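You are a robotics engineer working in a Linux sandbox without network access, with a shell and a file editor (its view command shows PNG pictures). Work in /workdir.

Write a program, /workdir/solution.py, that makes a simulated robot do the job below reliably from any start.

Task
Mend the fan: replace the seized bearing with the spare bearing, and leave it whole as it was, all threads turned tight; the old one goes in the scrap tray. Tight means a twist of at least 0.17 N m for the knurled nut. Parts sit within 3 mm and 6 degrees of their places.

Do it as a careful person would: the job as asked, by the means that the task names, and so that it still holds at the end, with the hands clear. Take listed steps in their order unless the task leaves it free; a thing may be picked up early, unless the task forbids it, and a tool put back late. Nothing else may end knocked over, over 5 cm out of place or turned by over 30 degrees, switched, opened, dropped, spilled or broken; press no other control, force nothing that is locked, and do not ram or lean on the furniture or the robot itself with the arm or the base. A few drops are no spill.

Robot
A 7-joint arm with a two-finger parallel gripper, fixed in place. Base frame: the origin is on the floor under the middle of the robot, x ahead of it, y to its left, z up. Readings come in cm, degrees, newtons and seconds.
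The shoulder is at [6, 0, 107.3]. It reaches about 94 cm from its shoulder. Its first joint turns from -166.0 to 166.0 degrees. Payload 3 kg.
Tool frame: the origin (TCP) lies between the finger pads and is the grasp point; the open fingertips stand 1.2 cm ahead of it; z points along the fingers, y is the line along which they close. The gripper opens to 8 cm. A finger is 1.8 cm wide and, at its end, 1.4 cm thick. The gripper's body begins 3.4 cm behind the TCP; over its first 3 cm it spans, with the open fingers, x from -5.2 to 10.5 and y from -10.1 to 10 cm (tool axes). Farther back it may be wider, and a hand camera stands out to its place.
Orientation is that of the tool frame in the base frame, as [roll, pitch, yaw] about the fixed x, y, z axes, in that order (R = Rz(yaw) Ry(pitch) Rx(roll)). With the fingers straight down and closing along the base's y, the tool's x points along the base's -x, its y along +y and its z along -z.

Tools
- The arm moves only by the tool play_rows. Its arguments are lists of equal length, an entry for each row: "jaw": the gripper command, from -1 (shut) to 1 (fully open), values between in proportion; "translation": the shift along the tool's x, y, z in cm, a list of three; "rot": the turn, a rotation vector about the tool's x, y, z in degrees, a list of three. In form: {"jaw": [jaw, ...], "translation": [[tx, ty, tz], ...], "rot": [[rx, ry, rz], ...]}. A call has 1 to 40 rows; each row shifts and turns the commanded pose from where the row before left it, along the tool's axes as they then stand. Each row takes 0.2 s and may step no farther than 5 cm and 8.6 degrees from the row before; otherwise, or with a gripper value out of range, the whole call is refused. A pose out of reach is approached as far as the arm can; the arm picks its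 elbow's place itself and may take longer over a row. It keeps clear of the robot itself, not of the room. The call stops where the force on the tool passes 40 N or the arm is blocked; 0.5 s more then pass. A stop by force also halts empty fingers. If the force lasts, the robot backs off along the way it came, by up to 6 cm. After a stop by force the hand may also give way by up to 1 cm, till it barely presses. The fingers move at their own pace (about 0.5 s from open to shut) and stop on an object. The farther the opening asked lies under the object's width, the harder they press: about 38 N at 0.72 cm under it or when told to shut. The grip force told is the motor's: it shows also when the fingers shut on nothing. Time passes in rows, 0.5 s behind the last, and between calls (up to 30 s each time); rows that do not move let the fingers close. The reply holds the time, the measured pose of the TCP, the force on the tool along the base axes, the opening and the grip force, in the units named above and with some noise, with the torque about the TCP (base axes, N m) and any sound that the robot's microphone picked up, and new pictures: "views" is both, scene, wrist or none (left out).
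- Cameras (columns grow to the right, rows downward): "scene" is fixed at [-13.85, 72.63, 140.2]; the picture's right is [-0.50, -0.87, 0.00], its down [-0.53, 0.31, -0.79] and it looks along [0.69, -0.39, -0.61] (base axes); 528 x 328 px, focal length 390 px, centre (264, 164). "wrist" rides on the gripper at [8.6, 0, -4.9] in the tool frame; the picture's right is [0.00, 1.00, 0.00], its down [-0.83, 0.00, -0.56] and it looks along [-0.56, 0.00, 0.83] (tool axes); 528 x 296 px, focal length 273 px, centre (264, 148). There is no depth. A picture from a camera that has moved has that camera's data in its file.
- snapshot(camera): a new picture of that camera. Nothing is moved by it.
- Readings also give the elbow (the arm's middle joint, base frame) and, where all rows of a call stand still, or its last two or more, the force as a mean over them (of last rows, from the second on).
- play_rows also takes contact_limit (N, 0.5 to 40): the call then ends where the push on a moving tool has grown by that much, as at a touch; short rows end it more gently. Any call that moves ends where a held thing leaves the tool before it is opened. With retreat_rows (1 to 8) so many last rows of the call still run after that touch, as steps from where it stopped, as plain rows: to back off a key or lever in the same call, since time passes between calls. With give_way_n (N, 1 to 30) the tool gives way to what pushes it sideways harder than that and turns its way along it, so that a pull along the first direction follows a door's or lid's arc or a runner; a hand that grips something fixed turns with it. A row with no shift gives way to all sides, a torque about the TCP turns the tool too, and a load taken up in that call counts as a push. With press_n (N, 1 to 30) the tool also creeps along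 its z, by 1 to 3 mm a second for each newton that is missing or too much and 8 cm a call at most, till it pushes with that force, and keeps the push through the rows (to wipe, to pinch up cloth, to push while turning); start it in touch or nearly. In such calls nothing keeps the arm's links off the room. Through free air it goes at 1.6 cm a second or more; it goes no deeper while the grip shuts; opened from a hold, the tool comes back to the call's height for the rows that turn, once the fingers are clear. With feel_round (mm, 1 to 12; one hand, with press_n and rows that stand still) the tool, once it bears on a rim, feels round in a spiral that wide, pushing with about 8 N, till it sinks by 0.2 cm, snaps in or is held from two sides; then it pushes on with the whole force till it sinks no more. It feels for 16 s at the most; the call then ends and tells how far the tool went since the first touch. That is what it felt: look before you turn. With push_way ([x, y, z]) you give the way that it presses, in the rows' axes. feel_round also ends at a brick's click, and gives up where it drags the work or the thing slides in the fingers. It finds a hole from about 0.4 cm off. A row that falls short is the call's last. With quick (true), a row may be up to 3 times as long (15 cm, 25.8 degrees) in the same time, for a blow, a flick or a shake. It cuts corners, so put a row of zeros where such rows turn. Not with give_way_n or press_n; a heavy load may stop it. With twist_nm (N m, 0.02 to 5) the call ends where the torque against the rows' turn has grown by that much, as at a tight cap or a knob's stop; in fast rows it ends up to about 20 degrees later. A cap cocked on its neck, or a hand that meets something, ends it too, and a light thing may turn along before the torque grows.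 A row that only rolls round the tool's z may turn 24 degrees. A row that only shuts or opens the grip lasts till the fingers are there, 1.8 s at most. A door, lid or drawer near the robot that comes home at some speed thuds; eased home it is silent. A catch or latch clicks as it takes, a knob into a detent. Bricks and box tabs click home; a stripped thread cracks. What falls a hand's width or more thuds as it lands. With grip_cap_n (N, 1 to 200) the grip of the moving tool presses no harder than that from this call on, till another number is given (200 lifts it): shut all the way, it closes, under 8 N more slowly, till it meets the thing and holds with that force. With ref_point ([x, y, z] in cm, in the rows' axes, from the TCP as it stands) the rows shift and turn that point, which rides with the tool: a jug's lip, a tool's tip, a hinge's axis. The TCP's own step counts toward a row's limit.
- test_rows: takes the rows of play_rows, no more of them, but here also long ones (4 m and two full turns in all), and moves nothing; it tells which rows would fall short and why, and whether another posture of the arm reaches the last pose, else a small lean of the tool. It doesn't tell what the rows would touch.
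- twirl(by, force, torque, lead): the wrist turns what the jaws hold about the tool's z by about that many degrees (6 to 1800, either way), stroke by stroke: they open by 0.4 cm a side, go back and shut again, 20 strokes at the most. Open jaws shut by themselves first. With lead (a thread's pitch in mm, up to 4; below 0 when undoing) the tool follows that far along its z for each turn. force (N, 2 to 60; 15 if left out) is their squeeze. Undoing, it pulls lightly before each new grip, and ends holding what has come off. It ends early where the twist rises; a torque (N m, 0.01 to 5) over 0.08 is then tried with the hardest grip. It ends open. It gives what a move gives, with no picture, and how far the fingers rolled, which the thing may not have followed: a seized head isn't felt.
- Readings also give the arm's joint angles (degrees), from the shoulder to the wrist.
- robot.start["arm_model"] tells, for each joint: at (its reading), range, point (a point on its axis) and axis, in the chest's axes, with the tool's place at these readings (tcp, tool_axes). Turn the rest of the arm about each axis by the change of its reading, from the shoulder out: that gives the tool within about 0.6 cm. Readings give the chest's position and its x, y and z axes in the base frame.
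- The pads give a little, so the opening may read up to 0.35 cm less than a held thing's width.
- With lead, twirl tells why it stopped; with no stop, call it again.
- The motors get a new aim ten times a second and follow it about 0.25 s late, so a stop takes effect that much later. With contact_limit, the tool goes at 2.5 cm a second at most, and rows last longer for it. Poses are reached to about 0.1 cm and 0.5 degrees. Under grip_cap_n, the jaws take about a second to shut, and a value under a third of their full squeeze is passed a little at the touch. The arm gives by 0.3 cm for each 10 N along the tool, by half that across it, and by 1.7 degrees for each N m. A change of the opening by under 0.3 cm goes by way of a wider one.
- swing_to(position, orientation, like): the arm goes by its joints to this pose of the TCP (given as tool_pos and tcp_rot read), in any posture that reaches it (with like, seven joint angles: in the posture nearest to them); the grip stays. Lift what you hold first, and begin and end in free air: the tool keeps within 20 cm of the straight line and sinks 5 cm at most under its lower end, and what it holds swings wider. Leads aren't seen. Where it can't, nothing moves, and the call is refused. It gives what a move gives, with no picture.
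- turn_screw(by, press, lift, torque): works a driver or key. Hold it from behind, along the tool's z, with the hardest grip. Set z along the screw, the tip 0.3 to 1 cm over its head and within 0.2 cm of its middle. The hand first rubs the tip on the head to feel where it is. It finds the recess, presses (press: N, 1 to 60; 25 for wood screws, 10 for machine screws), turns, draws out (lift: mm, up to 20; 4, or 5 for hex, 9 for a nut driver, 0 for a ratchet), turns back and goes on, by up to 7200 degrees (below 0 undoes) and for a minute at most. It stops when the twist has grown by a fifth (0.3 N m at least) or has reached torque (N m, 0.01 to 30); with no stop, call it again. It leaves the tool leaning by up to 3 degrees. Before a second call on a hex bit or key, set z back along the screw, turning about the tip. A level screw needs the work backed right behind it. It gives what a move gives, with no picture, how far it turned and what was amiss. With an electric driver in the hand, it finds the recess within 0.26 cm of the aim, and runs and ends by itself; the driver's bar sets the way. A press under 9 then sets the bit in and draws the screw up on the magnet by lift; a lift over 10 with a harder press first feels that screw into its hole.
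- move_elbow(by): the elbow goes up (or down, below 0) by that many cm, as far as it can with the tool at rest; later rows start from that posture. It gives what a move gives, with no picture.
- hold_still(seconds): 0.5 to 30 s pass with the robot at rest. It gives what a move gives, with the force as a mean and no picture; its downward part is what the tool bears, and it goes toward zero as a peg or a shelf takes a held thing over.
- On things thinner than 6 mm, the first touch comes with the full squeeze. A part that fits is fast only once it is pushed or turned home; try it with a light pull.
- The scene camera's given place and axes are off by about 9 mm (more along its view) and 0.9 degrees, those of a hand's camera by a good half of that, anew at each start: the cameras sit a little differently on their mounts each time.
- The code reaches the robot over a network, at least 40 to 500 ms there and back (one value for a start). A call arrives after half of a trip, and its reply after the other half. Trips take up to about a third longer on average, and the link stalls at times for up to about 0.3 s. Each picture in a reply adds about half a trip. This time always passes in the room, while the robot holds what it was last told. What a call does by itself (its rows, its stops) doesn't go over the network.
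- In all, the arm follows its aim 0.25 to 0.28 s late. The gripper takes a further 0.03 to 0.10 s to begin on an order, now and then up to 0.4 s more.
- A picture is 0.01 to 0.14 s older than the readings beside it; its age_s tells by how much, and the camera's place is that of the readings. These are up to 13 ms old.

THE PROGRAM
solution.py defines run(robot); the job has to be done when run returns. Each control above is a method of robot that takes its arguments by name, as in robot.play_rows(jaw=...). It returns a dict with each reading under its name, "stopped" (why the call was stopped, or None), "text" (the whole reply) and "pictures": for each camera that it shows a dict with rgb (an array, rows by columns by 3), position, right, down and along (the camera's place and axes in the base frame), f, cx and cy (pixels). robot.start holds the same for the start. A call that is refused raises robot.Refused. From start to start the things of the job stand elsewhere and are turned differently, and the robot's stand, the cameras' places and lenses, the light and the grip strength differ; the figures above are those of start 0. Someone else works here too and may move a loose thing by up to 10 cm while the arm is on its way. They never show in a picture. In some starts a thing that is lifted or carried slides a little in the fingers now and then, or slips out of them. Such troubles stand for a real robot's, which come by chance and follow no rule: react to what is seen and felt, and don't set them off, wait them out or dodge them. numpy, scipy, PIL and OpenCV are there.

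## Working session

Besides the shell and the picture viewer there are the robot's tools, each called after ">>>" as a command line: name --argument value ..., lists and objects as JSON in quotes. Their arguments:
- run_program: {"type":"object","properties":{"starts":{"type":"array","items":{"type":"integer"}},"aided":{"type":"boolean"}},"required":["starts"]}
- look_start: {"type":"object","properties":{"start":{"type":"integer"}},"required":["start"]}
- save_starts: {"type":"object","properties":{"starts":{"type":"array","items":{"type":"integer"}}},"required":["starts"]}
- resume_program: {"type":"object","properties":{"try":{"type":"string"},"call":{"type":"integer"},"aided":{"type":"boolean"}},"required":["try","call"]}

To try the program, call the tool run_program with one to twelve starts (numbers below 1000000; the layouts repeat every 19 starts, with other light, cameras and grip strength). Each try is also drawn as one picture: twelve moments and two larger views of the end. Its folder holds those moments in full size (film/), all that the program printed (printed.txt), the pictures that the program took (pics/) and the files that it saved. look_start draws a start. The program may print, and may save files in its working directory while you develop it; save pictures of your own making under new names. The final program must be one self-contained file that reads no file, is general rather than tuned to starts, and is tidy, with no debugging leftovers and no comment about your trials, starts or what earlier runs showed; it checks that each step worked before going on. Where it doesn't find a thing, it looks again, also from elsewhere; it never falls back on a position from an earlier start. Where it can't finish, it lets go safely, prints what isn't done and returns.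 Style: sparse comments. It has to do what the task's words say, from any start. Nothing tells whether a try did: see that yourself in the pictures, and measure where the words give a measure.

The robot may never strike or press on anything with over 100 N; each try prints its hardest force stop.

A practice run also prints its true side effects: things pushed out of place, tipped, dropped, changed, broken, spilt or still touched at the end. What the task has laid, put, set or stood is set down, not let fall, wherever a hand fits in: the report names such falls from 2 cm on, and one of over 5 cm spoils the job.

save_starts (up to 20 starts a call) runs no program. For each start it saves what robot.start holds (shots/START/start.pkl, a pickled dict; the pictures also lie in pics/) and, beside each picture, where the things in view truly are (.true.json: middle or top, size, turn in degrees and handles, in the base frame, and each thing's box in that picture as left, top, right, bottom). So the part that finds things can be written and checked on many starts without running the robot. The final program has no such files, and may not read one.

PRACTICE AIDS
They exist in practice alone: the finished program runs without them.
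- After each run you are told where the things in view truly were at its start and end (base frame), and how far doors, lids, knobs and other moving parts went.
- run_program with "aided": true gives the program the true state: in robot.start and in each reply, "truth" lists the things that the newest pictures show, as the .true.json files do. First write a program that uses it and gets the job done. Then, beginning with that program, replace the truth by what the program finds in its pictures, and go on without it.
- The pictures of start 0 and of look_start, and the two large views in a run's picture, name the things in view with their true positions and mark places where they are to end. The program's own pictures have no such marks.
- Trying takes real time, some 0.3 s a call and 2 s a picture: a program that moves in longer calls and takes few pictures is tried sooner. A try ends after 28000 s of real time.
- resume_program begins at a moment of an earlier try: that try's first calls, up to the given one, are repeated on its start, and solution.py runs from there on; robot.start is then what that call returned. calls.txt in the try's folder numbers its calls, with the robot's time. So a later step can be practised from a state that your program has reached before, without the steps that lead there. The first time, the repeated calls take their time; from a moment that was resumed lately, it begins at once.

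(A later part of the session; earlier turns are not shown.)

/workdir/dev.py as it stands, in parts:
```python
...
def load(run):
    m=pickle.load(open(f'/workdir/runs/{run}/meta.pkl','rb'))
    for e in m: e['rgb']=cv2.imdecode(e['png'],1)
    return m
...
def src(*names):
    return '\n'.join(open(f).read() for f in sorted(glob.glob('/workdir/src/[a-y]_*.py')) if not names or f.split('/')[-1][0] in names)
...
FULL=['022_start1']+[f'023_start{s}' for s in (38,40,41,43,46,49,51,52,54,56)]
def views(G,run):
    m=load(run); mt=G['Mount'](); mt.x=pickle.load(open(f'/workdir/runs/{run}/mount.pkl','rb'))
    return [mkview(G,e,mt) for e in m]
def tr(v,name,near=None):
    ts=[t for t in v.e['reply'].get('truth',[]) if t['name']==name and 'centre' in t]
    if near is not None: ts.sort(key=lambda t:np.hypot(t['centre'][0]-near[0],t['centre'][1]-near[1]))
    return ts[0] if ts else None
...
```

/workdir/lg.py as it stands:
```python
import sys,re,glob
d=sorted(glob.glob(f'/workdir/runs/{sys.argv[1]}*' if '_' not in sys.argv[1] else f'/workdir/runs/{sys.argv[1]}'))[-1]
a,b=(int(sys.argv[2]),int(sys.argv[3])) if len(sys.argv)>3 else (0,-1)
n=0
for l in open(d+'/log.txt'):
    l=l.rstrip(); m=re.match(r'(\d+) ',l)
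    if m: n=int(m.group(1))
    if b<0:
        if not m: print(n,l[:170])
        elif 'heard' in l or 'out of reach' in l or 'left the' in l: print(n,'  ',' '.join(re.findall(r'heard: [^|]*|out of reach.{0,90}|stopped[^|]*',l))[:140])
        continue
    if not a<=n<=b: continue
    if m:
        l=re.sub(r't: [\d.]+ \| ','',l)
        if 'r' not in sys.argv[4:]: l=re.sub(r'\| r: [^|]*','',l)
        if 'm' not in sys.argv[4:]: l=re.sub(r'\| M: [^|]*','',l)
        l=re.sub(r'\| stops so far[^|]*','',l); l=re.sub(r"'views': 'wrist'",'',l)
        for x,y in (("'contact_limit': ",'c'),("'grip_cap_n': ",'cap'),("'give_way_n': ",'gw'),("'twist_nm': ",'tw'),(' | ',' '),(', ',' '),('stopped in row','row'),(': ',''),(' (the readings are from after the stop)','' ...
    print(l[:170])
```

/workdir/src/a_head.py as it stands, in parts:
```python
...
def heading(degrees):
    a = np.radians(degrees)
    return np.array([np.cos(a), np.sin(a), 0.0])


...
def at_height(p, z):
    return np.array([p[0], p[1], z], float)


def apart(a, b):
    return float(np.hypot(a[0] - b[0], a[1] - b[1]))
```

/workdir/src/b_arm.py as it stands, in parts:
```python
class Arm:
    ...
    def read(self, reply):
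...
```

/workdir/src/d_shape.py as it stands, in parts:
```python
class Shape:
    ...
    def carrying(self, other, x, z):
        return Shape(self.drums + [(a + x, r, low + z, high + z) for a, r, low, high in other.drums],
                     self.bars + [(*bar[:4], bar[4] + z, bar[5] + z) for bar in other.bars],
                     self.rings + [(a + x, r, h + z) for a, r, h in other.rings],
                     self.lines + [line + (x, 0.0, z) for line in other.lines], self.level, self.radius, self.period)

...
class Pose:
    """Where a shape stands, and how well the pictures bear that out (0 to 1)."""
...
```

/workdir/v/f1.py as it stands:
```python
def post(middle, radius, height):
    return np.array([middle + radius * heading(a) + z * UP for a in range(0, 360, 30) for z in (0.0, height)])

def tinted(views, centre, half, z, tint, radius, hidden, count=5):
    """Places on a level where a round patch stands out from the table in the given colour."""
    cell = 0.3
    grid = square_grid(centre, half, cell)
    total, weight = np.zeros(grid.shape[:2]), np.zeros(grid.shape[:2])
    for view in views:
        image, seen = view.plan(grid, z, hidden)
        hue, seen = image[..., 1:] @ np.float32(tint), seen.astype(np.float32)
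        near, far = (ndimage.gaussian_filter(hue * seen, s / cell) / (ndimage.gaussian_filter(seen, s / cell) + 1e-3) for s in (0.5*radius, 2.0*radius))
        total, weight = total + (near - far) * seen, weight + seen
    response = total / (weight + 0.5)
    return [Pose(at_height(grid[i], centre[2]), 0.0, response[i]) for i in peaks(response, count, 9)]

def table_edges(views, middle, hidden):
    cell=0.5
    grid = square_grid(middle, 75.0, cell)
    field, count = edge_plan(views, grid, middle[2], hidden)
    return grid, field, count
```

View /workdir/v/a.png

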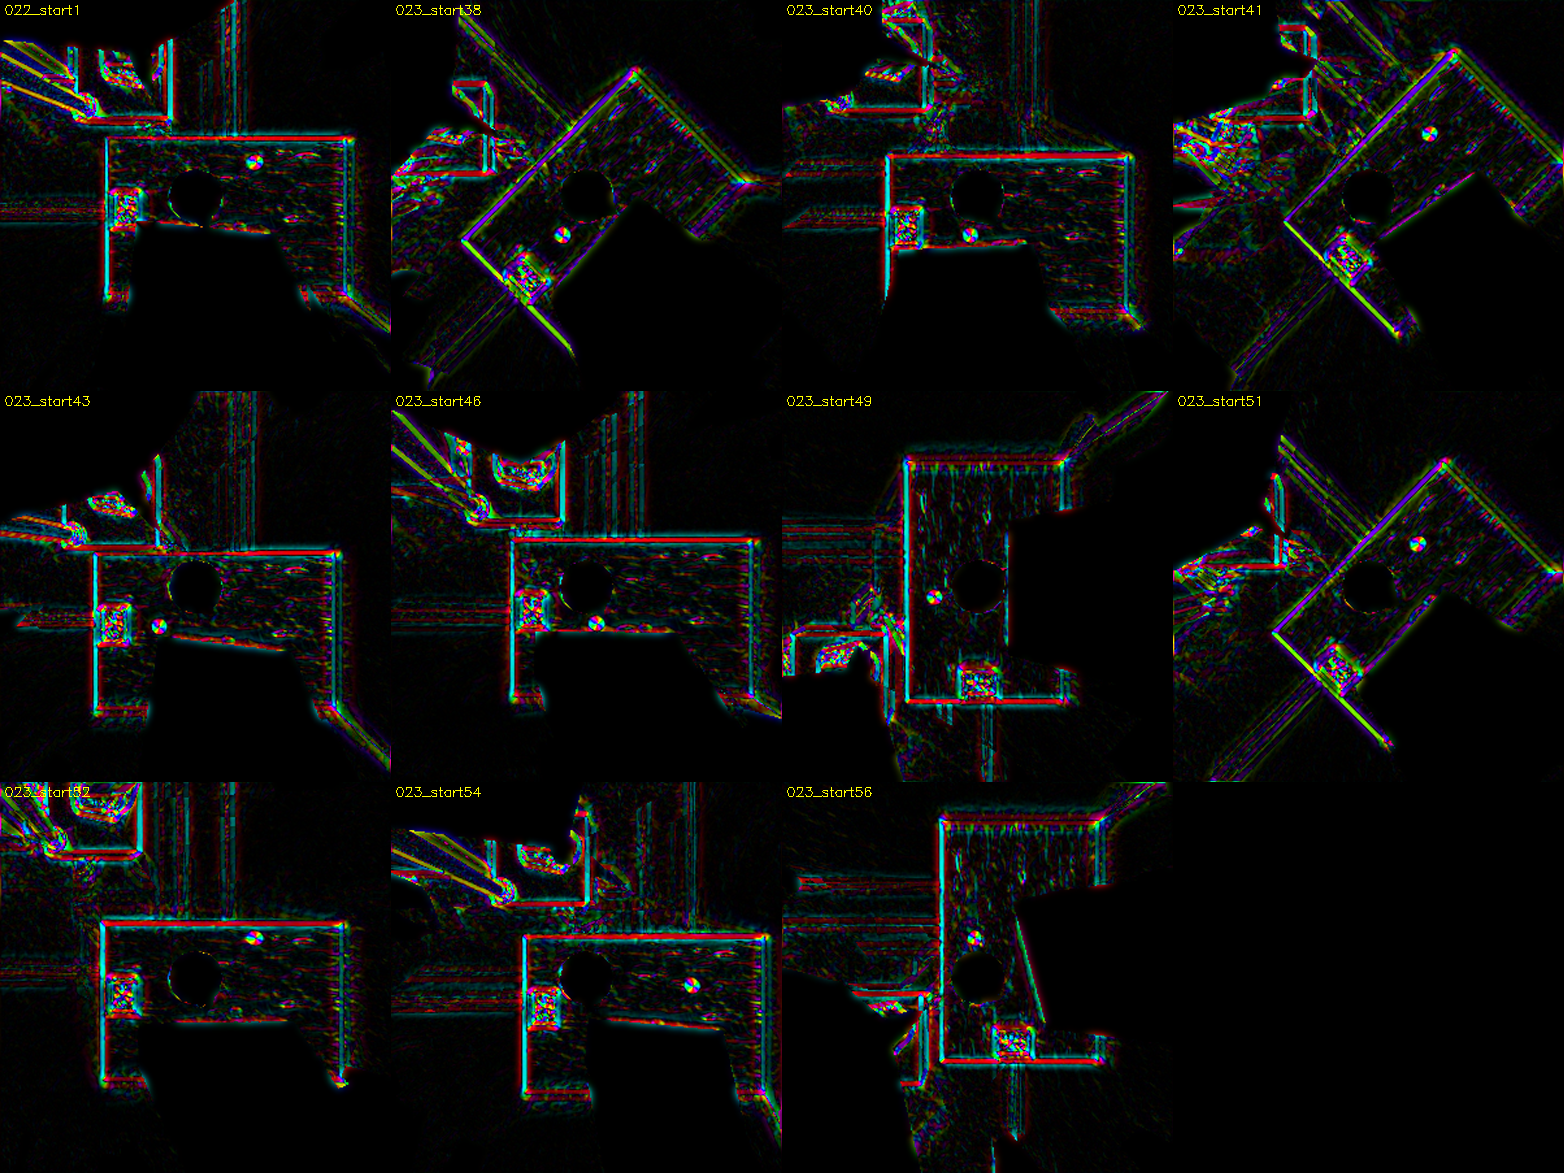

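```bash
cd /workdir && cat > v/s9.py <<'E'
import sys,time; sys.path.insert(0,'/workdir')
from dev import *
exec(src('a','c','d','e'))
S=pickle.load(open('v/E.pkl','rb'))
def table_edges(grid, field, middle):
    strong = np.abs(field) > 0.15
    xy, field = grid[strong] - middle[:2], field[strong]
    votes = []
    for way in np.arange(360.0):
        normal = heading(way)[:2]
        along = np.maximum((field * np.exp(-2j * np.radians(way))).real - 0.7*np.abs(field), 0.0)/.3
        votes.append(np.histogram(xy @ normal, 70, (0.0, 70.0), weights=along * (np.abs(xy @ heading(way + 90)[:2]) < 45))[0])
    votes = np.array(votes).reshape(4, 90, -1) * 0.25
    turned = int(votes.max(2).sum(0).argmax())
    return turned, votes[:, turned]
for r,(g,f,c,mid) in S.items():
    t,v=table_edges(g,f,mid)
    print(r[4:],t,[[(int(i),int(p[i])) for i in np.nonzero((p==ndimage.maximum_filter(p,5))&(p>2.5))[0]] for p in v])
E
python3 v/s9.py
```

```text
start1 0 [[(14, 2), (57, 11)], [(4, 2), (12, 6)], [(9, 7), (21, 3), (34, 26), (45, 3)], [(1, 2), (22, 21), (28, 7), (44, 2), (50, 3)]]
start38 45 [[(6, 2), (14, 6), (38, 6)], [(32, 3), (45, 24)], [(0, 3), (14, 2), (21, 38)], [(13, 4), (45, 10)]]
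start40 0 [[(57, 12)], [(4, 4), (12, 2), (19, 6), (44, 3)], [(21, 4), (31, 2), (34, 18)], [(8, 2), (15, 27), (33, 8), (46, 2), (67, 5)]]
start41 45 [[(4, 2), (16, 3), (19, 5), (43, 4)], [(18, 3), (30, 23)], [(15, 27), (53, 3), (59, 2)], [(20, 2), (24, 3), (43, 3), (61, 10)]]
start43 0 [[(53, 11)], [(7, 2), (14, 4), (22, 7), (46, 3)], [(14, 9), (25, 4), (38, 22), (50, 3)], [(12, 25), (29, 2), (34, 2)]]
start46 0 [[(63, 11)], [(2, 2), (9, 4), (16, 13)], [(9, 8), (16, 5), (21, 3), (25, 4), (28, 22)], [(17, 24), (25, 7), (40, 3), (47, 5)]]
start49 0 [[(11, 8), (32, 6)], [(17, 3), (31, 3), (44, 25)], [(7, 4), (27, 37), (35, 9), (39, 4), (61, 2)], [(47, 10)]]
start51 45 [[(6, 3), (13, 2), (21, 9), (46, 3)], [(25, 4), (38, 27)], [(7, 2), (13, 38)], [(13, 3), (53, 11)]]
start52 0 [[(56, 10)], [(12, 3), (16, 6), (39, 3)], [(23, 4), (36, 21)], [(0, 3), (20, 29), (48, 6), (63, 2), (69, 3)]]
start54 0 [[(0, 6), (68, 6)], [(5, 3), (8, 3), (11, 3), (17, 6), (44, 4)], [(0, 3), (10, 5), (20, 2), (24, 24), (35, 3)], [(15, 24), (28, 11), (42, 3), (49, 4)]]
start56 0 [[(6, 4), (13, 4), (21, 4), (46, 3)], [(5, 8), (10, 3), (19, 4), (32, 25), (40, 2)], [(13, 27), (19, 6), (22, 7)], [(59, 10)]]
```

```bash
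cd /workdir && python3 lg.py 023_start49 200 209; echo; python3 lg.py 023_start43 383 394 r | cut -c1-200; echo; python3 lg.py 023_start38 303 322
```

```text
200 5  p[51.29 5.04 92.59] f[-0.2 -0.4 -1.3] w4.6 g0.1
201 21  p[34.85 -27.15 92.33] f[1.0 0.2 0.3] w4.6 g0.0
202 8 {} p[34.81 -27.34 82.4] f[0.5 0.9 -0.7] w4.6 g0.0 #26
203 1  p[34.81 -27.22 82.42] f[0.6 0.6 -0.3] w4.6 g0.0
204 11 {c3.5} p[34.7 -27.19 76.95] f[-0.1 0.6 0.3] w4.6 g0.1
205 9 {c3.5} p[34.66 -27.15 75.28] f[-0.2 -0.1 1.0] w4.6 g0.0 row 9the force on the tool passed its limit at 40 N; the commanded pose is now the measured one
206 1  p[34.66 -27.17 75.34] f[-0.5 -0.8 0.4] w4.6 g0.0 
207 1  p[34.75 -27.16 75.33] f[-0.8 -0.4 -0.1] w4.6 g0.0 
208 1  p[34.77 -27.25 75.34] f[-0.5 -0.7 0.6] w4.6 g0.1 
209 1  p[34.86 -27.18 75.34] f[-0.2 0.1 -0.2] w4.6 g0.0 

383 33 {tw0.12 cap25.0} p[25.92 35.26 82.4] r[-180.0 0.1 153.8] f[2.2 -7.9 1.2] w2.21 g22.8
384 33 {tw0.12 cap25.0} p[25.95 35.21 82.26] r[180.0 0.2 154.2] f[3.9 -6.9 -0.1] w2.22 g22.0
385 33 {tw0.12 cap25.0} p[25.93 35.2 82.23] r[-179.9 0.2 154.0] f[2.7 -7.7 1.4] w2.23 g22.1
386 33 {tw0.12 cap25.0} p[25.93 35.34 82.21] r[-179.9 -0.1 -138.4] f[0.2 -1.1 0.1] w2.23 g22.6 row 10the torque grew by the amount asked; the commanded pose is now the me
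387 19 {cap42.0} p[25.77 35.2 82.18] r[-180.0 0.1 154.2] f[-2.0 -4.1 1.4] w2.21 g38.3
388 19 {cap42.0} p[25.83 35.28 82.16] r[-179.6 -0.1 153.7] f[-1.0 -7.1 1.2] w2.21 g37.7
389 19 {cap42.0} p[25.85 35.25 82.21] r[-179.9 -0.1 154.2] f[-2.0 -2.7 0.9] w2.21 g37.7
390 19 {cap42.0} p[25.89 35.38 82.11] r[-179.9 0.0 176.2] f[0.0 -0.3 0.2] w3.48 g0.0 row 4the force on the tool passed its limit at 40 N; the commanded pose is now the me
391 27 {tw0.2} p[25.81 35.27 82.12] r[-179.9 -0.3 154.1] f[-1.6 -3.9 1.6] w2.2 g37.4 
TIGHT False [0.02, -0.03, 0.2]
392 2  p[25.86 35.34 82.14] r[-179.8 -0.3 154.0] F[-0.09 -0.57 0.38] w3.49 g0.0 
393 11  p[25.86 35.34 92.33] r[-179.9 -0.3 154.0] f[0.7 -0.4 0.2] w3.49 g0.1 
394 10 {} p[31.0 37.26 93.56] r[-179.9 0.0 -141.1] f[-0.5 0.8 1.7] w3.49 g0.1 

303 1  p[60.56 30.88 90.08] f[0.2 0.1 -0.2] w2.24 g30.9
304 1  p[60.41 30.92 90.02] f[-0.2 0.7 0.6] w2.24 g30.6
305 13 {c4.0} p[60.27 30.91 85.12] f[-0.1 -0.2 -0.9] w2.24 g30.1
306 1  p[60.44 30.99 84.86] f[-0.3 -0.3 0.1] w2.24 g30.8
307 1  p[60.47 30.84 84.75] f[-1.0 0.0 -0.1] w2.24 g30.1
308 1  p[60.37 30.87 84.84] f[-0.6 -0.4 -0.6] w2.24 g30.8
309 1  p[60.43 31.02 84.67] f[0.5 -0.4 -1.3] w2.24 g30.9
310 1  p[60.51 30.96 84.78] f[1.0 1.2 -0.9] w2.24 g30.8
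311 1  p[60.5 30.88 84.64] f[0.1 -0.2 -0.1] w2.24 g30.9
312 15 {c2.5} p[60.5 30.77 83.55] f[-0.2 1.6 0.0] w2.24 g30.4 row 15TOUCH
313 6 {c2.0} p[60.42 30.86 83.08] f[1.6 0.3 -1.0] w2.24 g30.9 row 6TOUCH
314 6 {'ref_point'[-0.09665037018566613 -0.027888574252630905 0.0]} p[60.42 31.0 82.92] f[1.3 0.0 -3.6] w2.24 g30.6
315 2  p[60.45 31.02 83.0] F[0.17 -0.23 -0.67] w3.51 g0.1
316 1  p[60.42 31.0 82.9] f[0.0 -1.0 0.3] w3.51 g0.1
317 1  p[60.55 30.97 82.92] f[0.8 0.6 0.1] w3.51 g0.0
318 33 {tw0.12 cap25.0} p[60.63 30.88 82.93] f[-2.1 -2.8 0.0] w2.21 g23.0
319 33 {tw0.12 cap25.0} p[60.61 30.89 82.92] f[-3.2 0.3 2.3] w2.22 g22.3
320 33 {tw0.12 cap25.0} p[60.59 30.91 82.67] f[1.0 1.9 -2.3] w2.22 g21.8
321 33 {tw0.12 cap25.0} p[60.59 30.91 82.67] f[-2.5 1.5 0.1] w2.18 g21.5
322 33 {tw0.12 cap25.0} p[60.63 30.91 82.61] f[0.8 -3.0 0.5] w2.21 g23.2
```

```bash
cd /workdir && cat > v/s10.py <<'E'
import sys,time; sys.path.insert(0,'/workdir')
from dev import *
exec(src('a','c','d')); exec(open('v/f1.py').read())
import collections
SH={'impeller':(IMPELLER,10.6),'shield':(SHIELD,6.2),'nut':(NUT,6.6),'old bearing':(OLD_BEARING,6.6),'spare bearing':(SPARE_BEARING,6.6)}
def assembly(st):
    on=[s for s in st if s[1] in('fan','loose') and s[0]!='impeller']; cov=any(s[0]=='shield' for s in on)
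    sh=MOTOR if cov else MOTOR.carrying(ROTOR,0,6.2)
    for s in on:
        if not(cov and 'bearing' in s[0]): sh=sh.carrying(SH[s[0]][0],5.3*s[2],SH[s[0]][1])
    return sh
E=collections.defaultdict(list)
for r in FULL[1:]:
    V=views(globals(),r)
    for a,b in zip(V,V[1:]):
        st=b.e['state']
        if a.e['tag']=='motor' and b.e['tag'] in('motor','nut on') and b.e['n']-a.e['n']<5 and st[0][1]!='fan':
            t=tr(b,'exhaust fan motor') or tr(a,'exhaust fan motor'); p0=Pose(at_height(np.array(t['centre'])-1.78*heading(t['yaw']+90),74),t['yaw'])
            sh=assembly(st); q=fit(sh,[a,b],Pose(p0.p+(.25,-.2,0),p0.turn+2),(.5,.5,0,0,0,3))
            q1,q2=(fit(sh,[v],q,(.5,.5,0,0,0,3),(3,2)) for v in (a,b)); qz=fit(sh,[a,b],q,(.5,.5,.5,0,0,3),(3,2))
            E['motor'].append([q.score,*(q.p-p0.p)[:2],q.turn-p0.turn,apart(q1.p,q2.p),q1.turn-q2.turn,qz.p[2]-74])
            cov=st[1][1]=='fan'
            for s in st:
                if 'bearing' in s[0] and (cov or any(o[1] in('fan','loose') and 'bearing' in o[0] and o is not s for o in st)): continue
                shp,z=SH[s[0]]; seat=q.p+z*UP+5.3*s[2]*heading(q.turn)
                best=max((fit(shp,[a,b],Pose(seat+l*UP,q.turn),(.03,.03,.3,0,0,2),(3,2),[post(q.p+7*UP,.55,5.6)]) for l in (0,.4,.8,1.2)),key=lambda x:x.score)
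                E[s[0],s[1] if s[1] in('fan','loose') else 'off'].append([best.score,best.p[2]-seat[2]])
for k,v in E.items():
    v=np.array(v); print(k,len(v),'min',v.min(0),'mean',v.mean(0),'max',v.max(0))
E
time python3 v/s10.py
```

```text
motor 73 min [ 0.48 -0.11 -0.09 -1.    0.   -0.57 -0.11] mean [ 0.55 -0.01 -0.01  0.01  0.04  0.01 -0.01] max [0.63 0.1  0.11 0.61 0.09 0.86 0.05]
('impeller', 'off') 73 min [ 0.03 -0.14] mean [0.05 0.83] max [0.07 1.32]
('shield', 'fan') 49 min [ 0.43 -0.08] mean [ 0.54 -0.  ] max [0.64 0.05]
('nut', 'fan') 48 min [ 0.55 -0.16] mean [ 0.66 -0.07] max [ 0.75 -0.  ]
('nut', 'off') 98 min [ 0.02 -0.38] mean [0.08 0.14] max [0.17 1.36]
('shield', 'off') 24 min [ 0.39 -0.53] mean [ 0.44 -0.48] max [ 0.47 -0.42]
('old bearing', 'fan') 8 min [ 0.55 -0.05] mean [0.62 0.06] max [0.69 0.16]
('spare bearing', 'loose') 8 min [0.59 0.08] mean [0.64 0.11] max [0.7  0.16]
('spare bearing', 'fan') 8 min [ 0.6  -0.07] mean [ 0.64 -0.  ] max [0.71 0.04]
real	0m31.094s
user	0m30.743s
sys	0m0.504s
```

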